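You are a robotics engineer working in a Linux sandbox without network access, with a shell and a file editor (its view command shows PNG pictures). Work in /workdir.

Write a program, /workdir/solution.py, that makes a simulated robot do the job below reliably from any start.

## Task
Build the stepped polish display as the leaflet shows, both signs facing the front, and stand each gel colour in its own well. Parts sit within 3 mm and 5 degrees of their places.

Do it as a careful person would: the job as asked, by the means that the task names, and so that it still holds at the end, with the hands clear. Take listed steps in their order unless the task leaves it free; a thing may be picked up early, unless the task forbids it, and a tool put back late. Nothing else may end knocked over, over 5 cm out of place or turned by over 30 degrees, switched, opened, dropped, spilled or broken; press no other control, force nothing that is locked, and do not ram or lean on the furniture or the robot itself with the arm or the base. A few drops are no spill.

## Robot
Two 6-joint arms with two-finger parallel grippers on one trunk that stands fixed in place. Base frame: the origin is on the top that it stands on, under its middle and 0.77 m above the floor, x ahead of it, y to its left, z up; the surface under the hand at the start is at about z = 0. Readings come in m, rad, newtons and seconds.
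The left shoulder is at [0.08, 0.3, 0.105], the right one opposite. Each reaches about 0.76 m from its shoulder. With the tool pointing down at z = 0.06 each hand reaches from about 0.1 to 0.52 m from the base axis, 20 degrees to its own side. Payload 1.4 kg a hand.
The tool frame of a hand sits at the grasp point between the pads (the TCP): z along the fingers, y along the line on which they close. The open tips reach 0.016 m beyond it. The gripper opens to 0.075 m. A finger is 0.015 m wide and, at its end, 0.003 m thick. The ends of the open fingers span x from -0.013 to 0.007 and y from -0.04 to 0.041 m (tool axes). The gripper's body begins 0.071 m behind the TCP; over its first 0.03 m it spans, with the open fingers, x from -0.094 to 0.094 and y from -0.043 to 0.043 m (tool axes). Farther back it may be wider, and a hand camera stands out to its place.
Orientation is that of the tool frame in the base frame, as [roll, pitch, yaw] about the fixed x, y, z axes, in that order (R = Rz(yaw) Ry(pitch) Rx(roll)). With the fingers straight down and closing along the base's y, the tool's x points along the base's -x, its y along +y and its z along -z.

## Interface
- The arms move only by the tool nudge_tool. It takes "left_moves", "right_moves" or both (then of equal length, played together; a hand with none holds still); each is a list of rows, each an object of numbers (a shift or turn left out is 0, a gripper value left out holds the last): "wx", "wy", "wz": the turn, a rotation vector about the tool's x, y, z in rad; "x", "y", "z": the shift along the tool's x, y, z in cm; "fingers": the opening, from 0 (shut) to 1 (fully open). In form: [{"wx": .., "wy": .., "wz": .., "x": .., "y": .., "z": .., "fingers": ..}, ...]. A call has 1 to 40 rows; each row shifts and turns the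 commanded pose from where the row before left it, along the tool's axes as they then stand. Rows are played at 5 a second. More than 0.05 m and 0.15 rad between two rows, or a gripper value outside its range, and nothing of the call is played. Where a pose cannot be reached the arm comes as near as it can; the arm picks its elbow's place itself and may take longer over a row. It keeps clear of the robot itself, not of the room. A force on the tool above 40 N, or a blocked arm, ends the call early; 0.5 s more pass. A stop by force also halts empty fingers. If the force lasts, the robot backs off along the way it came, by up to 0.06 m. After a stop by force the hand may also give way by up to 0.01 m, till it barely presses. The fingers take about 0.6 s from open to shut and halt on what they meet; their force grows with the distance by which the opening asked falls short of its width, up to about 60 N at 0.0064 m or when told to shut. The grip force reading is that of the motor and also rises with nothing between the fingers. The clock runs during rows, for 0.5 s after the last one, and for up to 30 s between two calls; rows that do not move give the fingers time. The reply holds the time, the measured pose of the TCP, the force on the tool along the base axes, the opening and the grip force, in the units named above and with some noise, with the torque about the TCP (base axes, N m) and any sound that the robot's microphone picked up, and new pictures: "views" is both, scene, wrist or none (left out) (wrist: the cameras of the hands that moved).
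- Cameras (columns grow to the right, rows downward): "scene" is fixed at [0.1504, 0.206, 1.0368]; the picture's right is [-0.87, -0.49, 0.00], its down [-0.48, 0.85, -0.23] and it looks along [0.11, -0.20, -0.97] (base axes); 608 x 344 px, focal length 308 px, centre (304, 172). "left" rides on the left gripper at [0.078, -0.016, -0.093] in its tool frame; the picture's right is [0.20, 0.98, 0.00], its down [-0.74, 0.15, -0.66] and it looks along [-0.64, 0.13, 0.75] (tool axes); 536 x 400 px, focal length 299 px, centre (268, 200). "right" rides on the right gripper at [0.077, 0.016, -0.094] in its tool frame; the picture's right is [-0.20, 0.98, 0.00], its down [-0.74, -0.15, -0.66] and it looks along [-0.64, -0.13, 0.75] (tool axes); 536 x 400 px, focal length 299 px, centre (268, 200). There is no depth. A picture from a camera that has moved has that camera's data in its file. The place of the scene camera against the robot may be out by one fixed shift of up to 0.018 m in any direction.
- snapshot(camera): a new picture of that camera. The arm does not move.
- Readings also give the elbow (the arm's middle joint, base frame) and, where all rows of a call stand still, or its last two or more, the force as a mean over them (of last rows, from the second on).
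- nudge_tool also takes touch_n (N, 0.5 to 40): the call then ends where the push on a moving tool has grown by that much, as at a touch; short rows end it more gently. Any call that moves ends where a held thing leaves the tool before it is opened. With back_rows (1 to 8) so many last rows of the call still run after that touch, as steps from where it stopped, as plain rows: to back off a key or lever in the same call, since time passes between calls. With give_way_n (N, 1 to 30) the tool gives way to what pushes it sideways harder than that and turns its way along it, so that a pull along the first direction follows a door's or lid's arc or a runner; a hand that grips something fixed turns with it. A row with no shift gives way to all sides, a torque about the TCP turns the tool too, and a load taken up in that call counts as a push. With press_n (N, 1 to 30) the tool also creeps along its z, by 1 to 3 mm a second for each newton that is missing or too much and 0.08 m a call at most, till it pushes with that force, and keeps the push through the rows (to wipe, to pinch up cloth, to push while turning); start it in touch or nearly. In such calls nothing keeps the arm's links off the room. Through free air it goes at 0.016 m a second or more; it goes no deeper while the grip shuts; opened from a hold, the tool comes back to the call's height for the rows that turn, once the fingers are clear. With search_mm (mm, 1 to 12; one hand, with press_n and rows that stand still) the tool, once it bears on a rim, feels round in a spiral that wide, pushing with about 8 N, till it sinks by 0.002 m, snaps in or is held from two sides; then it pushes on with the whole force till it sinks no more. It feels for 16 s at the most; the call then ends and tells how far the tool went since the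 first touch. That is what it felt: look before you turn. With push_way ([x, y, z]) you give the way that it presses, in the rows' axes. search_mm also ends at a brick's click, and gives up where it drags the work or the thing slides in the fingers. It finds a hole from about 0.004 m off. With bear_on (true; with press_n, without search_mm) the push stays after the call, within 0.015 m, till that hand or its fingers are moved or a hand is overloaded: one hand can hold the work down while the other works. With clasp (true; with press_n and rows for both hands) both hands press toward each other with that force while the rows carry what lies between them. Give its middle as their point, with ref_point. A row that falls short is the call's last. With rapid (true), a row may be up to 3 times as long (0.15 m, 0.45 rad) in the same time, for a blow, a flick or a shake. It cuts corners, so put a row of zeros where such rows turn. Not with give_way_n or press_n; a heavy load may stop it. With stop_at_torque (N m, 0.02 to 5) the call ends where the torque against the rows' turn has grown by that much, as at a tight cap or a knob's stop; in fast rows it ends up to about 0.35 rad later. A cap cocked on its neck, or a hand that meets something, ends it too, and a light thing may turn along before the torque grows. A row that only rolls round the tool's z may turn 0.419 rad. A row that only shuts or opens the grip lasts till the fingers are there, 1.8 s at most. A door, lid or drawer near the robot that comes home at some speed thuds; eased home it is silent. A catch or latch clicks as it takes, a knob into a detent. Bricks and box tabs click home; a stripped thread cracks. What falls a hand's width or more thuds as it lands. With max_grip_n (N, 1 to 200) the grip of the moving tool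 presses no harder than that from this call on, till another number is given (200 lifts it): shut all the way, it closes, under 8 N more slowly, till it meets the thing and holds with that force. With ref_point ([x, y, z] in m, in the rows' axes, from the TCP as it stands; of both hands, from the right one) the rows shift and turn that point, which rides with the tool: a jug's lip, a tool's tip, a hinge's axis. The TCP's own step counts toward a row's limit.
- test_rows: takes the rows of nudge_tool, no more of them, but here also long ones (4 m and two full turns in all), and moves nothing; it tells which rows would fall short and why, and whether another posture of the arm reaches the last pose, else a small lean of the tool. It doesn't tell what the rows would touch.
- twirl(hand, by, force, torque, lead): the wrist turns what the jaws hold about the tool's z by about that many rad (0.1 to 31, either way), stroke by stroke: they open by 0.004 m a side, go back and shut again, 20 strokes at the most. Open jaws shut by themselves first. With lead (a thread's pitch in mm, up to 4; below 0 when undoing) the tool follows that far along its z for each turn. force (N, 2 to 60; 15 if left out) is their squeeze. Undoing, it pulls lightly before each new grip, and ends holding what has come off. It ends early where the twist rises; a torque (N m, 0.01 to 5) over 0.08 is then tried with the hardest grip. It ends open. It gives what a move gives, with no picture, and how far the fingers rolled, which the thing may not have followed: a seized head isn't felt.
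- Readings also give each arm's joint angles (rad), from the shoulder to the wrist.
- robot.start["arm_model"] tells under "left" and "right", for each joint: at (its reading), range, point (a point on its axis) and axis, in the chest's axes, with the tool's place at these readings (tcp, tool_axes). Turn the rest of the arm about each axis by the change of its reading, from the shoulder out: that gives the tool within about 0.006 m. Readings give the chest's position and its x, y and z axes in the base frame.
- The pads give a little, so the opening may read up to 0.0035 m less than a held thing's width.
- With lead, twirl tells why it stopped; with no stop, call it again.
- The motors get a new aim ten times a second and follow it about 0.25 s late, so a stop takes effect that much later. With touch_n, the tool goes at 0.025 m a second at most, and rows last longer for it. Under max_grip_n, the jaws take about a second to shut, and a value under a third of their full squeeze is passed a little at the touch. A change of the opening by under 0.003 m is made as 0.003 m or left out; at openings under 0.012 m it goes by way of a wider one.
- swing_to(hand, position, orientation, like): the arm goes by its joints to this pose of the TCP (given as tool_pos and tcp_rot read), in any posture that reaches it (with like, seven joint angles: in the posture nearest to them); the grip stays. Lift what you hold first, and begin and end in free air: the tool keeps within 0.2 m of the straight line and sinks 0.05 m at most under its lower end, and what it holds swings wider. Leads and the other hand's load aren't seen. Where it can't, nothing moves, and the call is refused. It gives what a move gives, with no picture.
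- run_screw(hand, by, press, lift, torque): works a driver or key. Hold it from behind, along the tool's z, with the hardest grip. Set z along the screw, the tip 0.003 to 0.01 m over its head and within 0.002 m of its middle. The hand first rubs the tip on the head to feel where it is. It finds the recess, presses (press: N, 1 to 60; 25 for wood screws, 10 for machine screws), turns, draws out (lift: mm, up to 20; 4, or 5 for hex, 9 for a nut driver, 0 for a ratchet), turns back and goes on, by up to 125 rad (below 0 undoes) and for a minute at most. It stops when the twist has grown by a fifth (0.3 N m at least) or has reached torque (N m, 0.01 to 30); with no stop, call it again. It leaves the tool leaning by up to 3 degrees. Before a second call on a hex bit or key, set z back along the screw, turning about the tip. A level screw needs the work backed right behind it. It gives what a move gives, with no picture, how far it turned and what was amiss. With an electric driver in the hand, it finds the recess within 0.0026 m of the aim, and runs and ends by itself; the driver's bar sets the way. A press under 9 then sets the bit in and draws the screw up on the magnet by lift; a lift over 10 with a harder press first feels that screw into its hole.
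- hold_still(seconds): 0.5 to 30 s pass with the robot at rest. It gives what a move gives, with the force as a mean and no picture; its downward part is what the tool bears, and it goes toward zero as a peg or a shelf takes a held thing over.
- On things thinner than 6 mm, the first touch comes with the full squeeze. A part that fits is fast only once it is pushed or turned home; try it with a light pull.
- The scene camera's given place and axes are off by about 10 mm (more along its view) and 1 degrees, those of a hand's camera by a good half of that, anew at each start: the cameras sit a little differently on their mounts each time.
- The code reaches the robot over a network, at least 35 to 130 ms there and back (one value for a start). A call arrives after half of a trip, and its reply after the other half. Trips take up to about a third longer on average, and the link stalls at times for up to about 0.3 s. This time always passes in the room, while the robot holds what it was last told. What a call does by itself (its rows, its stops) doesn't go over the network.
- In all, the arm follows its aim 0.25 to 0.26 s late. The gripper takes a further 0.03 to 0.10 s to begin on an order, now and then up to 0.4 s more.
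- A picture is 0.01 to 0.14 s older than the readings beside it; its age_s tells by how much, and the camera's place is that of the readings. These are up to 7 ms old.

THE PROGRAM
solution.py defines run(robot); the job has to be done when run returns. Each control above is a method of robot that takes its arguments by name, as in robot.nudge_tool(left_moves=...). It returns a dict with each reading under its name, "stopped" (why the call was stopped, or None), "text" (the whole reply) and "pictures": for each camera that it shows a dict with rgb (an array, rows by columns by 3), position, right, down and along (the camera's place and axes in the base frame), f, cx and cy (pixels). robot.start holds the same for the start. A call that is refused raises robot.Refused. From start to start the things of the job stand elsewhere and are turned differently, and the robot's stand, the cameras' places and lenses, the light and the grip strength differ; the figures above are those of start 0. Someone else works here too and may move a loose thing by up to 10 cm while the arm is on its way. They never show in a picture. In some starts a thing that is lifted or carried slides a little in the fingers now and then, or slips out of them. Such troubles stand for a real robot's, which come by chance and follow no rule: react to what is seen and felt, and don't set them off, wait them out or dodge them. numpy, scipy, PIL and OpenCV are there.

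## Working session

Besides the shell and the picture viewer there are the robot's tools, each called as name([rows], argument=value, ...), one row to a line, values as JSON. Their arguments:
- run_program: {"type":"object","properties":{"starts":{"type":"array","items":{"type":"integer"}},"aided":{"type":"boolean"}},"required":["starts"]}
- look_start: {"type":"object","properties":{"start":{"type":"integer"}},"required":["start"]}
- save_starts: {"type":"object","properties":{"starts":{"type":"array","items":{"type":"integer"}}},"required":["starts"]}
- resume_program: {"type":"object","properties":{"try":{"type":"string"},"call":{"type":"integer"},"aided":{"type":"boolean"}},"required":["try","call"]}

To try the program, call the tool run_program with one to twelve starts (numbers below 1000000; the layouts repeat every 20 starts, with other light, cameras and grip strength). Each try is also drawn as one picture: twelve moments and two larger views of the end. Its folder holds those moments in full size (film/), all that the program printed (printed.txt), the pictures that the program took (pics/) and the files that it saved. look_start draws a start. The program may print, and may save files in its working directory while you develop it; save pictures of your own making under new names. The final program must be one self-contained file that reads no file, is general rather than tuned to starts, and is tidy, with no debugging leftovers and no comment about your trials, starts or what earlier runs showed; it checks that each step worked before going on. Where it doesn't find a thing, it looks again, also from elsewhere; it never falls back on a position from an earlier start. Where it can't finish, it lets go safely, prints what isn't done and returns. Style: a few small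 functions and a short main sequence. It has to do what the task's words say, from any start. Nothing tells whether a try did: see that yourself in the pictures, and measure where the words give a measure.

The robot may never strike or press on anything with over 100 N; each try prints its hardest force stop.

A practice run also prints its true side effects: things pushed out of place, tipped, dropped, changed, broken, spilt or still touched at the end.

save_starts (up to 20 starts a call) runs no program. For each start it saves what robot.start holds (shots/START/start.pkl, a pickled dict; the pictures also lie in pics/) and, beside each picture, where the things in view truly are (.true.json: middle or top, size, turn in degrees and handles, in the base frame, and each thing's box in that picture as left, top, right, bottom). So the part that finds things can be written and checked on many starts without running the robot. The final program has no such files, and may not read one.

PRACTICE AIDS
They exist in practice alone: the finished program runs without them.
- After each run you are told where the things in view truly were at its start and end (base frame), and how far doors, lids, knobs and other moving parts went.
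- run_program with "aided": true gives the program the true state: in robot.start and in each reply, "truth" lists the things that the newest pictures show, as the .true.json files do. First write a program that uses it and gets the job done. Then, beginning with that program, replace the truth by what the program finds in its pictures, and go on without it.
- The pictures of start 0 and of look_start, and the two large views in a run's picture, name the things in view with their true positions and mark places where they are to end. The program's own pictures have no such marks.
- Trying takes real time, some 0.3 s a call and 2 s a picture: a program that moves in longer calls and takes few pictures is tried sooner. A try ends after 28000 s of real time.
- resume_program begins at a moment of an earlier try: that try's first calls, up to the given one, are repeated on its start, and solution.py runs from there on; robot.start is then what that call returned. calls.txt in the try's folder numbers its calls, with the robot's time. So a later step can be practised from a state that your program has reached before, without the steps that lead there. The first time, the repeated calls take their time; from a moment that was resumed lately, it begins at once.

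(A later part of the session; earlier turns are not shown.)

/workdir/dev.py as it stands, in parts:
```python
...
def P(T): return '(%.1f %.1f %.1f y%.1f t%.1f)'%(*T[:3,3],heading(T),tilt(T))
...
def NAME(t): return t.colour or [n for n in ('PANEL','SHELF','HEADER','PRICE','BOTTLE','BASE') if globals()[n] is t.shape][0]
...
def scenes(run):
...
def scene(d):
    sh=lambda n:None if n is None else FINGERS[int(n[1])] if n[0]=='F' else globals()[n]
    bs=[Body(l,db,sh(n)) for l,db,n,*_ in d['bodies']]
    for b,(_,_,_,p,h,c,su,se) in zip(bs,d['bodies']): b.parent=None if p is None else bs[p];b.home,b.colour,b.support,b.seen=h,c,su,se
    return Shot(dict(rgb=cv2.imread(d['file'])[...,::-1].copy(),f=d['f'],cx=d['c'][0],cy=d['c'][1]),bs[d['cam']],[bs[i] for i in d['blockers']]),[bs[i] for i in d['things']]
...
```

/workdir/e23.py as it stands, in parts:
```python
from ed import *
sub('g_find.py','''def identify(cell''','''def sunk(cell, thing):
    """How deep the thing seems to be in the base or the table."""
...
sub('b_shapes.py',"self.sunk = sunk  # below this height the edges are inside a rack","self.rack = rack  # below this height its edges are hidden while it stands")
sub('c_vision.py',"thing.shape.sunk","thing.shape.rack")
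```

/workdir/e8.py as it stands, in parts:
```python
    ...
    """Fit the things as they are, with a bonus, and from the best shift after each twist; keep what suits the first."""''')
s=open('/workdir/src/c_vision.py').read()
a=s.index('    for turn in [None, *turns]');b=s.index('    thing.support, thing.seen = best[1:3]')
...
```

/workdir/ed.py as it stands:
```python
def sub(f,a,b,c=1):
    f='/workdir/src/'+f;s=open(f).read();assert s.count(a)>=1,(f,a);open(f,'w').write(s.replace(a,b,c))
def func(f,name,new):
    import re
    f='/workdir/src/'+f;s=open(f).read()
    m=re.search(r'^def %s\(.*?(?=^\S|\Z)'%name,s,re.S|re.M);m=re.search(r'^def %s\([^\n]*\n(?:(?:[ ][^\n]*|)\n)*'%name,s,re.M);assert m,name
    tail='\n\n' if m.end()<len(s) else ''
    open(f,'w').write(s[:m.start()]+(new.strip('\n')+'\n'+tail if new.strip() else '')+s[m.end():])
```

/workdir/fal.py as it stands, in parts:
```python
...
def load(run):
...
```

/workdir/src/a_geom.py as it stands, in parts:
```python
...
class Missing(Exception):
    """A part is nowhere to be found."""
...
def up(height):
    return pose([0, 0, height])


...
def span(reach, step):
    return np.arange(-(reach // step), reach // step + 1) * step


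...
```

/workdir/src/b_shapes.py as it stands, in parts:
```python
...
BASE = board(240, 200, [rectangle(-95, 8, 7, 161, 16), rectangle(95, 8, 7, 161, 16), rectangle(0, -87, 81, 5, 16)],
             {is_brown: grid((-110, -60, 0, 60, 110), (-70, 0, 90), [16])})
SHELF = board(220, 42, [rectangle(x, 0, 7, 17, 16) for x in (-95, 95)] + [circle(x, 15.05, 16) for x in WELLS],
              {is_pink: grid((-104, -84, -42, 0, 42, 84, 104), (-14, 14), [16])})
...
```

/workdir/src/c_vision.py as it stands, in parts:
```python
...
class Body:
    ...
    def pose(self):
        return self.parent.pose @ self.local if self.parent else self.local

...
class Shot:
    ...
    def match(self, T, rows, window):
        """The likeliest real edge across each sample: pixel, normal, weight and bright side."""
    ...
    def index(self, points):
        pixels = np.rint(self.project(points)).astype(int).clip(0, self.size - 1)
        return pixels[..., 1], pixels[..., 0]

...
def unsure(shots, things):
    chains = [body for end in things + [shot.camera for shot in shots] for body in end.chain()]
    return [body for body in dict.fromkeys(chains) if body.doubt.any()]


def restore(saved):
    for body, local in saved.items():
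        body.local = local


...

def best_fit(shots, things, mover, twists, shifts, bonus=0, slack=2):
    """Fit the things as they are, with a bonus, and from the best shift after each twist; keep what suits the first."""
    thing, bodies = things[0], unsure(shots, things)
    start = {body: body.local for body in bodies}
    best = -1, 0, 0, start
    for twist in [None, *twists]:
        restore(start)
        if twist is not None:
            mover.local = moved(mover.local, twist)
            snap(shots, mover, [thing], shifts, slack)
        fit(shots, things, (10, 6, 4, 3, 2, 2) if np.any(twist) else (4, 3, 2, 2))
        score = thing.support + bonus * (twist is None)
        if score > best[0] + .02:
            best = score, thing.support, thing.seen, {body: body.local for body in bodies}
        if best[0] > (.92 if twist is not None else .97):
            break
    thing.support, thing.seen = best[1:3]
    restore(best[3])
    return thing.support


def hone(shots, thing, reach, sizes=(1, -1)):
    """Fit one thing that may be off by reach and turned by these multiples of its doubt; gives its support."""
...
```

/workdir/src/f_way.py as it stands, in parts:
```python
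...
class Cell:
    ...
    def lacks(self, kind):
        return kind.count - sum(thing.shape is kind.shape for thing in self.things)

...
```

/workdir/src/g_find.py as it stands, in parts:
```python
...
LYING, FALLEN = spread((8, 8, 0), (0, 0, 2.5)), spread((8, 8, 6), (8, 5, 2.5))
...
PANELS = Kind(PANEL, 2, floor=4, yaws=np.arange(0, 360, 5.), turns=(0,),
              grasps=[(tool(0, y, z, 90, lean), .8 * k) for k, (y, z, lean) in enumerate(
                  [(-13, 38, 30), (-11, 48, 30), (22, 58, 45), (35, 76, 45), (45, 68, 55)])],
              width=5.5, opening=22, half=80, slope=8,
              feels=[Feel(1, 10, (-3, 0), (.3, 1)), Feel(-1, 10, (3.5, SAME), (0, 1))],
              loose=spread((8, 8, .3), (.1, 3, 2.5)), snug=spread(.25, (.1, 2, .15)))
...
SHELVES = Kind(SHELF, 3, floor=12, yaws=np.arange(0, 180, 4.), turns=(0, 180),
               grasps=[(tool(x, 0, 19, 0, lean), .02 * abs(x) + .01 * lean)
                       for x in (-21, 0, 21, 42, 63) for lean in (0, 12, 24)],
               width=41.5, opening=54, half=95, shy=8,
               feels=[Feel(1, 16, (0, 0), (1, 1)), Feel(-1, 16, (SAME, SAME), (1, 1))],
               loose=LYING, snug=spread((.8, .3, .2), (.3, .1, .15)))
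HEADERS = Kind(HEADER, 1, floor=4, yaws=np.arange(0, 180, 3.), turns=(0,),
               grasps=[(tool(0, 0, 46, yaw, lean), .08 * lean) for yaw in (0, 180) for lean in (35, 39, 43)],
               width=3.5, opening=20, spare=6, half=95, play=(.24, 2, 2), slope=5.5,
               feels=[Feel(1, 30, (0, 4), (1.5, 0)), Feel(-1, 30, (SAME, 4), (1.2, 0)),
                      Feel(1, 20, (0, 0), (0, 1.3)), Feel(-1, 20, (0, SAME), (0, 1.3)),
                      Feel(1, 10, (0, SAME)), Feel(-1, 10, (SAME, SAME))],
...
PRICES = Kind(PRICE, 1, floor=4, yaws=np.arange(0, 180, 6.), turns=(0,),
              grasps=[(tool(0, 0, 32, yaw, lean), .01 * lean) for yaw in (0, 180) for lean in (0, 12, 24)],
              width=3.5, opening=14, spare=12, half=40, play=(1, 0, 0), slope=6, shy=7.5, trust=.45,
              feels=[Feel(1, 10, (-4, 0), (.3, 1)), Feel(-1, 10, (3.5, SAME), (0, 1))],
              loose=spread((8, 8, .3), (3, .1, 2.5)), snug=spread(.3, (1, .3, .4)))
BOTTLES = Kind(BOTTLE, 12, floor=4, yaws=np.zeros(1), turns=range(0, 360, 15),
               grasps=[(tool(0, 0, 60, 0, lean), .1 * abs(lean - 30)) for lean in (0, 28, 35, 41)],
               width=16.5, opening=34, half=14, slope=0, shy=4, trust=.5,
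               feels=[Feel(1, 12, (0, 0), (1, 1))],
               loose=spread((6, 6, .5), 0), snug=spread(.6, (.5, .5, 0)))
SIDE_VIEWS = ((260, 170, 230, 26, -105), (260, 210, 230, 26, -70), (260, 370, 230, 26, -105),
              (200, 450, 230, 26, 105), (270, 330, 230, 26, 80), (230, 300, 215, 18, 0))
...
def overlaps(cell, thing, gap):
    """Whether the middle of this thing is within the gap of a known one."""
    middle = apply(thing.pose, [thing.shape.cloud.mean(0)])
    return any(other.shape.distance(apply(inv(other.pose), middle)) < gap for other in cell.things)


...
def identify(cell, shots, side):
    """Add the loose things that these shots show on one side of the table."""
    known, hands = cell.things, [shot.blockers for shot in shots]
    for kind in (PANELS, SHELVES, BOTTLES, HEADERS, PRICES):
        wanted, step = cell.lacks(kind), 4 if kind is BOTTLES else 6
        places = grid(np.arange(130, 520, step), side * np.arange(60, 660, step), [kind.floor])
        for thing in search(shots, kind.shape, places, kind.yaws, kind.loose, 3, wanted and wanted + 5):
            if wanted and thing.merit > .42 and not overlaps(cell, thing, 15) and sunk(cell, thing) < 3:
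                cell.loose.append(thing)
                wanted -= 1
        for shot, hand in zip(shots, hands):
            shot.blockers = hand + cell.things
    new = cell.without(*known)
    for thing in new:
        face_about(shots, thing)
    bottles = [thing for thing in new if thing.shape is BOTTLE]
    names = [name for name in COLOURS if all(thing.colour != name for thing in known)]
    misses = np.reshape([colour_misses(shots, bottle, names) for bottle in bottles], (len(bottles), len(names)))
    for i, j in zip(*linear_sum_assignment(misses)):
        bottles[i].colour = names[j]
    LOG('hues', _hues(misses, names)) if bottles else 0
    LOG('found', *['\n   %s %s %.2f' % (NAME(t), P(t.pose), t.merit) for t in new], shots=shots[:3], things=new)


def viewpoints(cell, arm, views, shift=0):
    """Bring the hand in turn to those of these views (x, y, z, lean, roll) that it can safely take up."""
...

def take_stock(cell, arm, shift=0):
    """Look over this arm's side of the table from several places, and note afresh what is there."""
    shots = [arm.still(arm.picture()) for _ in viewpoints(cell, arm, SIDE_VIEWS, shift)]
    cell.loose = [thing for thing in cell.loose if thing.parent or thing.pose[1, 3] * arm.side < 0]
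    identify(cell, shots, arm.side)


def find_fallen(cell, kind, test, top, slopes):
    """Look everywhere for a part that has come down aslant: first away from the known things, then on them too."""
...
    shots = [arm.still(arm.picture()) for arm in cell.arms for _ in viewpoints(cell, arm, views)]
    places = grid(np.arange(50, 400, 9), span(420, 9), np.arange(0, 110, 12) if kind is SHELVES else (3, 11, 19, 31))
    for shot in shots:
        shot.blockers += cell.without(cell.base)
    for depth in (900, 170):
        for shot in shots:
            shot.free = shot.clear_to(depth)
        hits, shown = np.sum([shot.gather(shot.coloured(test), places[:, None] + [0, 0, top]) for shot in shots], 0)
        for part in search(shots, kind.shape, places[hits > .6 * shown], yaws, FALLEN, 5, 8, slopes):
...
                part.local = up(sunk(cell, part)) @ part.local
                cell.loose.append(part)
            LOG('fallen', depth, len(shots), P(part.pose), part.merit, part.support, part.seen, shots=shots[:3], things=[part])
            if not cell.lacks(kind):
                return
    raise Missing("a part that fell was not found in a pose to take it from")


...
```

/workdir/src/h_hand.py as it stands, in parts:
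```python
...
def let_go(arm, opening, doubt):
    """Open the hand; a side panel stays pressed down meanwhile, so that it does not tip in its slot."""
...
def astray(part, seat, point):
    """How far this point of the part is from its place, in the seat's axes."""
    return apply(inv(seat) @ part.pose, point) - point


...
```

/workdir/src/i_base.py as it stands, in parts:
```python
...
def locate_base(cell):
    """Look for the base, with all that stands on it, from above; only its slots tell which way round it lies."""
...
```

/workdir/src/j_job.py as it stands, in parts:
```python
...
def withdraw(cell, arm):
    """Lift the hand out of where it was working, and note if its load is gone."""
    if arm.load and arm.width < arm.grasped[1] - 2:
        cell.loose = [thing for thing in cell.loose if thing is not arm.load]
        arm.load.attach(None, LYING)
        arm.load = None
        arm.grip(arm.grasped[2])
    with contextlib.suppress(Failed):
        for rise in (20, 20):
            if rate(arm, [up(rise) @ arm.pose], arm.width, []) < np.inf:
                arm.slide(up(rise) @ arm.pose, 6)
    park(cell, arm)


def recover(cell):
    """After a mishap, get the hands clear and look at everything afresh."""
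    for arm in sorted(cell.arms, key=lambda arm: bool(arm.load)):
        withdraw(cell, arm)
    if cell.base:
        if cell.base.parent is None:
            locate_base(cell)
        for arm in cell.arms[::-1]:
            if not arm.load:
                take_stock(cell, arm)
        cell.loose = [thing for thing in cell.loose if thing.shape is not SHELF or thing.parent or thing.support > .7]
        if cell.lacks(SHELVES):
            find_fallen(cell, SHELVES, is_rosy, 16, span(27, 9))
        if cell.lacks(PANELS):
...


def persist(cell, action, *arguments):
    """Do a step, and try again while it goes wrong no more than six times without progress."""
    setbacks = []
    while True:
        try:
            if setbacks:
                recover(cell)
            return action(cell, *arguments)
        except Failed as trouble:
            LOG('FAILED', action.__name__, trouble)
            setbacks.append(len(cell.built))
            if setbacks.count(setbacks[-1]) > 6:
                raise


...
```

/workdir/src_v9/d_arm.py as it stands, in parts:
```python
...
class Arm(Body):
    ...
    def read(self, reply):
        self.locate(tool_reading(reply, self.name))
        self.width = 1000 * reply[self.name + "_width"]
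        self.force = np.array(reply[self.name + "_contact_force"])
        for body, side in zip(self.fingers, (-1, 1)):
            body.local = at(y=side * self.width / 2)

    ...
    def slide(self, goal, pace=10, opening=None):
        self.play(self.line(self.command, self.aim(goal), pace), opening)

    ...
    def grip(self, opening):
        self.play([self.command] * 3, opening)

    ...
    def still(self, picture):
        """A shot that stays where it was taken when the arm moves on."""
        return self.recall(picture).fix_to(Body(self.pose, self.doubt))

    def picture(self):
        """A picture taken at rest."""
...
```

```bash
cd /workdir; cat > e24.py <<'EOF'
from ed import *
sub('c_vision.py','''def best_fit(''','''def best_fit(''')
s=open('src/c_vision.py').read()
s+='''

def reconsider(shots, thing):
    """Fit a doubtful find more widely, and mend its merit to match."""
    start, share = {body: body.local for body in unsure(shots, [])}, thing.merit / thing.support
    thing.merit = share * hone(shots, thing, 12, (1, -1, 2.5, -2.5))
    restore(start)
'''
open('src/c_vision.py','w').write(s)
sub('g_find.py','''            if wanted and thing.merit > .42 and''','''            if wanted and .27 < thing.merit < .55 and not overlaps(cell, thing, 3):
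                reconsider(shots, thing)
            if wanted and thing.merit > .42 and''')
sub('g_find.py',"for kind in (PANELS, SHELVES, BOTTLES, HEADERS, PRICES):","for kind in KINDS:")
sub('g_find.py',"SIDE_VIEWS = (","KINDS = PANELS, SHELVES, BOTTLES, HEADERS, PRICES\nSIDE_VIEWS = (")
func('g_find.py','take_stock','')
sub('g_find.py','''            if part.merit > .3 and hone(shots, part, 12, (1, -1, 2.5, -2.5)) > .78 and not overlaps(cell, part, -1):
''','''            if part.merit > .3:
                reconsider(shots, part)
            if part.merit > .3 and part.support > .78 and not overlaps(cell, part, -1):
''')
sub('g_find.py','''    raise Missing("a part that fell was not found in a pose to take it from")
''','')
func('g_find.py','find','''
def take_stock(cell):
    """Note afresh where the loose parts are, looking again from other places while any is missing."""
    arms = [arm for arm in cell.arms[::-1] if not arm.load]
    cell.loose = [part for part in cell.loose if part.parent or all(part.pose[1, 3] * arm.side < 0 for arm in arms)]
    for shift in (0, -45, 45):
        for arm in arms:
            identify(cell, [arm.still(arm.picture()) for _ in viewpoints(cell, arm, SIDE_VIEWS, shift)], arm.side)
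        cell.loose = [part for part in cell.loose if part.shape is not SHELF or part.parent or part.support > .7]
        if cell.lacks(SHELVES):
            find_fallen(cell, SHELVES, is_rosy, 16, span(27, 9))
        if cell.lacks(PANELS):
            find_fallen(cell, PANELS, is_white, 3, (-100, -90, -78, -65, 0, 65, 78, 90, 100))
        if not any(cell.lacks(kind) for kind in KINDS):
            return
    if cell.lacks(SHELVES) or cell.lacks(PANELS):
        raise Missing("a shelf or a side panel was not found in a pose to take it from")


def find(cell, kind, colour):
    """The loose parts of this kind, or those of them that lie astray."""
    def known():
        return [part for part in cell.loose if part.shape is kind.shape and part.colour == colour]

    if not known():
        take_stock(cell)
    if not known():
        raise Missing("a part was not found standing anywhere")
    return [part for part in known() if part.doubt is not kind.loose] or known()
''')
s=open('src/j_job.py').read()
a=s.index("    if cell.base:\n        if cell.base.parent");b=s.index("\n\ndef persist")
s=s[:a]+'''    if cell.base:
        if cell.base.parent is None:
            locate_base(cell)
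        take_stock(cell)
'''+s[b:]
s=s.replace('''        for arm in cell.arms[::-1]:
            persist(cell, take_stock, arm)
''','''        persist(cell, take_stock)
''')
open('src/j_job.py','w').write(s)
EOF
python3 e24.py; sed -n '/^def identify/,/^def read_sign/p' src/g_find.py; grep -n -B3 -A12 "#1 found" runs/052_start61/log.txt | cut -c1-150 | head -24; grep -n "base.parent" src/*.py
```

```text
def identify(cell, shots, side):
    """Add the loose things that these shots show on one side of the table."""
    known, hands = cell.things, [shot.blockers for shot in shots]
    for kind in KINDS:
        wanted, step = cell.lacks(kind), 4 if kind is BOTTLES else 6
        places = grid(np.arange(130, 520, step), side * np.arange(60, 660, step), [kind.floor])
        for thing in search(shots, kind.shape, places, kind.yaws, kind.loose, 3, wanted and wanted + 5):
            if wanted and .27 < thing.merit < .55 and not overlaps(cell, thing, 3):
                reconsider(shots, thing)
            if wanted and thing.merit > .42 and not overlaps(cell, thing, 15) and sunk(cell, thing) < 3:
                cell.loose.append(thing)
                wanted -= 1
        for shot, hand in zip(shots, hands):
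            shot.blockers = hand + cell.things
    new = cell.without(*known)
    for thing in new:
        face_about(shots, thing)
    bottles = [thing for thing in new if thing.shape is BOTTLE]
    names = [name for name in COLOURS if all(thing.colour != name for thing in known)]
    misses = np.reshape([colour_misses(shots, bottle, names) for bottle in bottles], (len(bottles), len(names)))
    for i, j in zip(*linear_sum_assignment(misses)):
        bottles[i].colour = names[j]
    LOG('hues', _hues(misses, names)) if bottles else 0
    LOG('found', *['\n   %s %s %.2f' % (NAME(t), P(t.pose), t.merit) for t in new], shots=shots[:3], things=new)


def viewpoints(cell, arm, views, shift=0):
    """Bring the hand in turn to those of these views (x, y, z, lean, roll) that it can safely take up."""
    for x, y, z, lean, roll in views:
        place = at(x - abs(shift) / 2, arm.side * (y + shift), z)
        view = tool(*place[:3, 3], arm.bearing(place), lean) @ at(yaw=arm.side * roll)
        if not arm.load and rate(arm, [view], 75, cell.things) < -2:
            park(cell, cell.other(arm))
            go(cell, arm, view, 75)
            yield view


def find_fallen(cell, kind, test, top, slopes):
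    """Look everywhere for a part that has come down aslant: first away from the known things, then on them too."""
    views, yaws = MIDDLE_VIEWS + SIDE_VIEWS[2:], np.arange(0, 360 / len(kind.turns), 6)
    shots = [arm.still(arm.picture()) for arm in cell.arms for _ in viewpoints(cell, arm, views)]
    places = grid(np.arange(50, 400, 9), span(420, 9), np.arange(0, 110, 12) if kind is SHELVES else (3, 11, 19, 31))
    for shot in shots:
        shot.blockers += cell.without(cell.base)
    for depth in (900, 170):
        for shot in shots:
            shot.free = shot.clear_to(depth)
        hits, shown = np.sum([shot.gather(shot.coloured(test), places[:, None] + [0, 0, top]) for shot in shots], 0)
        for part in search(shots, kind.shape, places[hits > .6 * shown], yaws, FALLEN, 5, 8, slopes):
            if part.merit > .3:
                reconsider(shots, part)
            if part.merit > .3 and part.support > .78 and not overlaps(cell, part, -1):
                part.local = up(sunk(cell, part)) @ part.local
                cell.loose.append(part)
            LOG('fallen', depth, len(shots), P(part.pose), part.merit, part.support, part.seen, shots=shots[:3], things=[part])
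            if not cell.lacks(kind):
                return


def take_stock(cell):
    """Note afresh where the loose parts are, looking again from other places while any is missing."""
    arms = [arm for arm in cell.arms[::-1] if not arm.load]
    cell.loose = [part for part in cell.loose if part.parent or all(part.pose[1, 3] * arm.side < 0 for arm in arms)]
    for shift in (0, -45, 45):
        for arm in arms:
            identify(cell, [arm.still(arm.picture()) for _ in viewpoints(cell, arm, SIDE_VIEWS, shift)], arm.side)
        cell.loose = [part for part in cell.loose if part.shape is not SHELF or part.parent or part.support > .7]
        if cell.lacks(SHELVES):
            find_fallen(cell, SHELVES, is_rosy, 16, span(27, 9))
        if cell.lacks(PANELS):
            find_fallen(cell, PANELS, is_white, 3, (-100, -90, -78, -65, 0, 65, 78, 90, 100))
        if not any(cell.lacks(kind) for kind in KINDS):
            return
    if cell.lacks(SHELVES) or cell.lacks(PANELS):
        raise Missing("a shelf or a side panel was not found in a pose to take it from")


def find(cell, kind, colour):
    """The loose parts of this kind, or those of them that lie astray."""
    def known():
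        return [part for part in cell.loose if part.shape is kind.shape and part.colour == colour]

    if not known():
        take_stock(cell)
    if not known():
        raise Missing("a part was not found standing anywhere")
    return [part for part in known() if part.doubt is not kind.loose] or known()


def read_sign(cell, kind, sign):
1- calibration [3.27 1.93 1.03 1.08 2.29 0.91 0.74 1.59 0.84 2.08]
2- hues orange 0.01/1.45 white 0.00/1.04 yellow 0.05/1.84 pink 0.00/1.04 teal 0.08/1.42 green 0.02/1.72 purple 0.02/1.25 blue 0.04/1.25 brown 0.00/0.8
3:#1 found 
4-   PANEL (234.8 -525.0 4.0 y-74.7 t0.0) 0.59 
5-   orange (362.4 -247.3 3.6 y0.0 t0.0) 0.75 
6-   white (247.0 -252.2 4.1 y0.0 t0.0) 0.72 
7-   yellow (249.2 -309.8 4.2 y0.0 t0.0) 0.71 
8-   pink (306.9 -308.7 4.0 y0.0 t0.0) 0.71 
9-   teal (189.0 -254.8 4.1 y0.0 t0.0) 0.69 
10-   green (360.4 -375.6 3.8 y0.0 t0.0) 0.68 
11-   purple (365.4 -305.8 3.6 y0.0 t0.0) 0.66 
12-   blue (252.5 -368.1 3.9 y0.0 t0.0) 0.65 
13-   brown (191.3 -312.6 4.0 y0.0 t0.0) 0.64 
14-   red (194.2 -370.9 4.0 y0.0 t0.0) 0.61 
15-   black (305.1 -249.9 3.6 y0.0 t0.0) 0.61 
src/j_job.py:116:        if cell.base.parent is None:
```

```bash
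cd /workdir; cat > e25.py <<'EOF'
from ed import *
sub('j_job.py','''        arm.grip(arm.grasped[2])
''','''        arm.grip(arm.grasped[2])
    if arm.load and arm.load.shape is BASE:
        arm.slide(up(-arm.load.pose[2, 3]) @ arm.pose, 5)
        let_go(arm, arm.grasped[2], LYING)
''')
sub('j_job.py','''        if cell.base.parent is None:
            locate_base(cell)
''','''        locate_base(cell)
''')
EOF
python3 e25.py
cat > t_id2.py <<'EOF'
from fal import *
import dev
_re=dev.reconsider
def rec(shots,thing):
    m=thing.merit;_re(shots,thing);print('    re',NAME(thing),P(thing.pose),'%.2f -> %.2f (%.2f)'%(m,thing.merit,thing.support))
dev.reconsider=rec
dev._hues=lambda *a:0
for run in sys.argv[1:]:
    cell,g=load(run);sc=scenes(run)
    num=lambda f:int(f.split('/')[-1].split('_')[0])
    a=num(sc[1]['file']);b=num(sc[2]['file']);c=num(sc[3]['file'])
    cell.base=[x for x in scene(sc[1])[0].blockers if x.shape is BASE][0]
    t=time.time()
    for arm,lo,hi in ((cell.right,a,b),(cell.left,b,c)):
        pics=[p for p in g if lo<=num(p['file'])<hi and p['cam']==arm.name][:6]
        pics=[p for p in pics if p['position'][2]>.22]
        identify(cell,[arm.still(p) for p in pics],arm.side)
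    print(run,round(time.time()-t),[cell.lacks(k) for k in KINDS],'min',[(NAME(x),round(x.merit,2)) for x in sorted(cell.loose,key=lambda x:x.merit)[:3]],flush=True)
EOF
export OMP_NUM_THREADS=1; (timeout 570 python3 t_id2.py 056_start68 052_start61 056_start62 056_start63 056_start64 > o1.txt 2>&1 &  timeout 570 python3 t_id2.py 056_start65 056_start66 056_start67 056_start69 > o2.txt 2>&1; wait); cat o1.txt o2.txt
```

```text
    re PANEL (354.4 -365.8 4.5 y-87.6 t7.5) 0.42 -> 0.64 (0.87)
056_start68 32 [0, 0, 0, 0, 0] min [('purple', np.float64(0.57)), ('grey', np.float64(0.63)), ('PRICE', np.float64(0.63))]
    re SHELF (450.3 -344.0 12.0 y92.5 t0.0) 0.27 -> 0.27 (0.41)
    re HEADER (238.6 -575.3 3.9 y15.5 t0.5) 0.55 -> 0.53 (0.78)
052_start61 35 [0, 0, 0, 0, 0] min [('HEADER', np.float64(0.53)), ('PRICE', np.float64(0.56)), ('grey', np.float64(0.59))]
    re BOTTLE (244.4 -156.3 4.0 y0.0 t0.0) 0.54 -> 0.54 (0.68)
056_start62 38 [0, 0, 0, 0, 0] min [('white', np.float64(0.54)), ('black', np.float64(0.56)), ('grey', np.float64(0.56))]
056_start63 29 [0, 0, 0, 0, 0] min [('grey', np.float64(0.61)), ('PRICE', np.float64(0.64)), ('HEADER', np.float64(0.65))]
    re BOTTLE (352.0 -322.7 3.6 y0.0 t0.0) 0.54 -> 0.54 (0.72)
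056_start64 28 [0, 0, 0, 0, 0] min [('grey', np.float64(0.54)), ('brown', np.float64(0.61)), ('white', np.float64(0.61))]
056_start65 28 [0, 0, 0, 0, 0] min [('brown', np.float64(0.57)), ('green', np.float64(0.6)), ('grey', np.float64(0.63))]
    re SHELF (497.5 -262.5 12.0 y102.8 t0.0) 0.29 -> 0.32 (0.46)
    re SHELF (497.1 -261.7 12.0 y102.1 t0.0) 0.29 -> 0.32 (0.47)
056_start66 40 [0, 0, 0, 0, 0] min [('white', np.float64(0.58)), ('black', np.float64(0.62)), ('PANEL', np.float64(0.62))]
    re SHELF (512.1 -294.6 12.0 y98.3 t0.0) 0.33 -> 0.33 (0.47)
    re SHELF (511.7 -287.1 12.0 y98.3 t0.0) 0.28 -> 0.33 (0.47)
    re SHELF (512.6 -294.5 12.0 y98.4 t0.0) 0.28 -> 0.33 (0.48)
    re SHELF (481.0 -127.3 12.0 y98.2 t0.0) 0.27 -> 0.29 (0.41)
    re PRICE (322.6 -504.7 4.4 y3.6 t3.5) 0.39 -> 0.61 (0.87)
    re PRICE (263.8 -507.8 4.1 y2.9 t4.9) 0.31 -> 0.58 (0.85)
056_start67 39 [0, 0, 0, 0, 0] min [('PRICE', np.float64(0.63)), ('green', np.float64(0.67)), ('grey', np.float64(0.67))]
056_start69 31 [0, 0, 0, 0, 0] min [('PRICE', np.float64(0.6)), ('purple', np.float64(0.63)), ('grey', np.float64(0.65))]
```

```bash
cd /workdir; python3 - <<'EOF'
from ed import *
sub('g_find.py',"thing.merit < .55 and not overlaps(cell, thing, 3):","thing.merit < .55 and not overlaps(cell, thing, 15):")
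EOF
./build.sh empty.py; grep -A45 '===== header' runs/056_start66/log.txt | grep -vE 'held|align|watch' | cut -c1-150 | head -90
```

```text
 ===== header sign
 chose right -3.0 (258.7 -446.1 103.9 y103.6 t155.0)
#70 read (267.4 -482.5 3.9 y-166.5 t0.2) 0.92 266 1.09
 chose right 2.46 (267.5 -482.7 49.9 y-166.7 t145.0)
#71 reach (267.3 -482.0 3.8 y-166.2 t0.7) 0.88 129
#72 reach (267.4 -482.3 3.7 y-166.3 t1.2) 0.93 145
   over [ -8.62  -0.15 -12.08  -0.05   0.1   -0.13]
   down [-0.32 -0.87 -0.02  0.15  0.08 -0.18]
 take 3.2 [-1.28 -0.71  0.28  0.01 -0.2  -0.15]
 chose right -2.89 (334.5 33.9 190.2 y-90.2 t144.3)
    is [-2.19  1.69 53.91 -0.32  0.18  0.06]
    is [ 0.98 -4.63 40.11 -0.44 -1.61  0.35]
     peck 1 30 [-0.22 -5.14 -2.58] [ 0.01 -4.  ] [0.5 1.4 0.4]
     peck -1 30 [ 0.87 -5.17 -2.65] [-0.22 -4.  ] [ 0.8  0.5 -0.4]
     peck 1 20 [-0.53 -1.34 -0.48] [0. 0.] [-0.1 -0.1 -0.4]
       seen [-0.15 -4.25  0.23]
     peck 1 20 [ 0.42 -1.29 -0.16] [ 0.   -0.37] [-0.1  1.4  0.1]
     peck 1 20 [-1.11  1.16 -1.11] [-0.    0.77] [0.8 0.5 0.9]
       seen [-0.21 -0.55 -0.35]
     peck 1 20 [ 0.57 -0.63 -0.41] [ 0.   -0.75] [0.5 0.5 1.2]
     peck 1 20 [-0.03 -0.43 -0.13] [-0.    0.19] [ 0.4 -0.6 -1.4]
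       seen [-0.19 -1.14  0.43]
     peck 1 20 [ 0.83 -0.74 -0.63] [-0.    0.66] [ 0.1  0.1 -0.2]
     peck 1 20 [ 0.58 -0.65 -0.57] [ 0.   -1.29] [1.2 1.6 0.7]
       seen [-0.14 -1.41  0.34]
     peck 1 20 [ 0.63  1.7  -0.71] [-0.    1.28] [2.  2.4 2.2]
--
 ===== header sign
 chose right -2.9 (333.2 33.1 183.6 y-90.8 t142.7)
    is [ 1.99 -0.4  47.22 -0.81 -1.5  -0.19]
    is [ 1.3  -5.68 41.88 -0.15 -1.68  0.17]
     peck 1 30 [ 0.33 -4.91 -5.11] [-0.01 -4.  ] [ 0.5  0.1 -0.4]
     peck -1 30 [ 0.64 -5.13 -5.05] [ 0.34 -4.  ] [-1.1 -1.  -1.5]
     peck 1 20 [-1.89  0.32 -0.8 ] [0. 0.] [-0.1  0.7  0. ]
       seen [-0.25 -1.7   0.14]
     peck 1 20 [-0.94 -0.79 -0.78] [-0.   -0.37] [ 1.6 -0.2  1.4]
     peck 1 20 [-0.95 -0.3  -0.77] [0.   0.77] [0.2 0.4 0.5]
       seen [-0.22 -1.94  0.26]
     peck 1 20 [-0.13 -1.39 -0.93] [-0.   -0.75] [ 0.4 -0.3  0.8]
     peck 1 20 [-0.74  0.85 -1.17] [0.   0.19] [ 0.8  0.6 -0.1]
       seen [-0.33 -0.27 -0.18]
     peck 1 20 [ 1.42  0.77 -4.14] [0.   0.66] [ 1.4  0.5 -0.7]
     peck -1 20 [ 0.15  0.98 -5.82] [0.   0.77] [-0.7 -0.1 -0.9]
     peck 1 10 [-0.82  0.6  -0.45] [0.   1.37] [ 0.3 -0.1  0.6]
     peck 1 10 [-0.82  0.7  -0.45] [-1.4   1.37] [-0.2 -0.5 -1. ]
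     peck 1 10 [-1.91  0.81 -0.48] [-2.8   1.37] [-0.6 -0.6 -0.8]
     peck 1 10 [-3.96  0.55 -0.51] [-4.2   1.38] [-1.1 -1.3  0.1]
     peck 1 10 [-5.34  0.76 -0.64] [-5.6   1.38] [-1.1 -0.8 -0.8]
     peck 1 10 [-7.    0.4  -0.73] [-7.    1.38] [-1.2 -0.9 -0.2]
     peck 1 10 [-8.68  0.61 -0.3 ] [-8.4   1.38] [-2.4 -0.9 -1.1]
     peck 1 10 [-9.16  0.33 -0.58] [-9.8   1.39] [-1.1 -1.3 -1.3]
     peck 1 10 [-10.84   0.74  -0.52] [-11.2    1.39] [-0.6 -0.7 -0.9]
     peck 1 10 [-12.42   0.65  -0.66] [-12.6    1.39] [-0.7 -1.   0.1]
     peck 1 10 [-12.42   0.65  -0.66] [-13.     1.39] [-1.8 -0.9  0. ]
     peck 1 10 [-12.23   0.94  -0.54] [-11.6    1.39] [ 0.8 -0.6  0. ]
     peck 1 10 [-12.05   1.33  -0.55] [-10.2    1.39] [0.3 0.9 1.6]
     peck 1 10 [-11.3    2.17  -0.3 ] [-8.8   1.38] [0.5 1.1 0.2]
     peck 1 10 [-9.62  2.06 -0.26] [-7.4   1.38] [-0.1  0.4  0.3]
```

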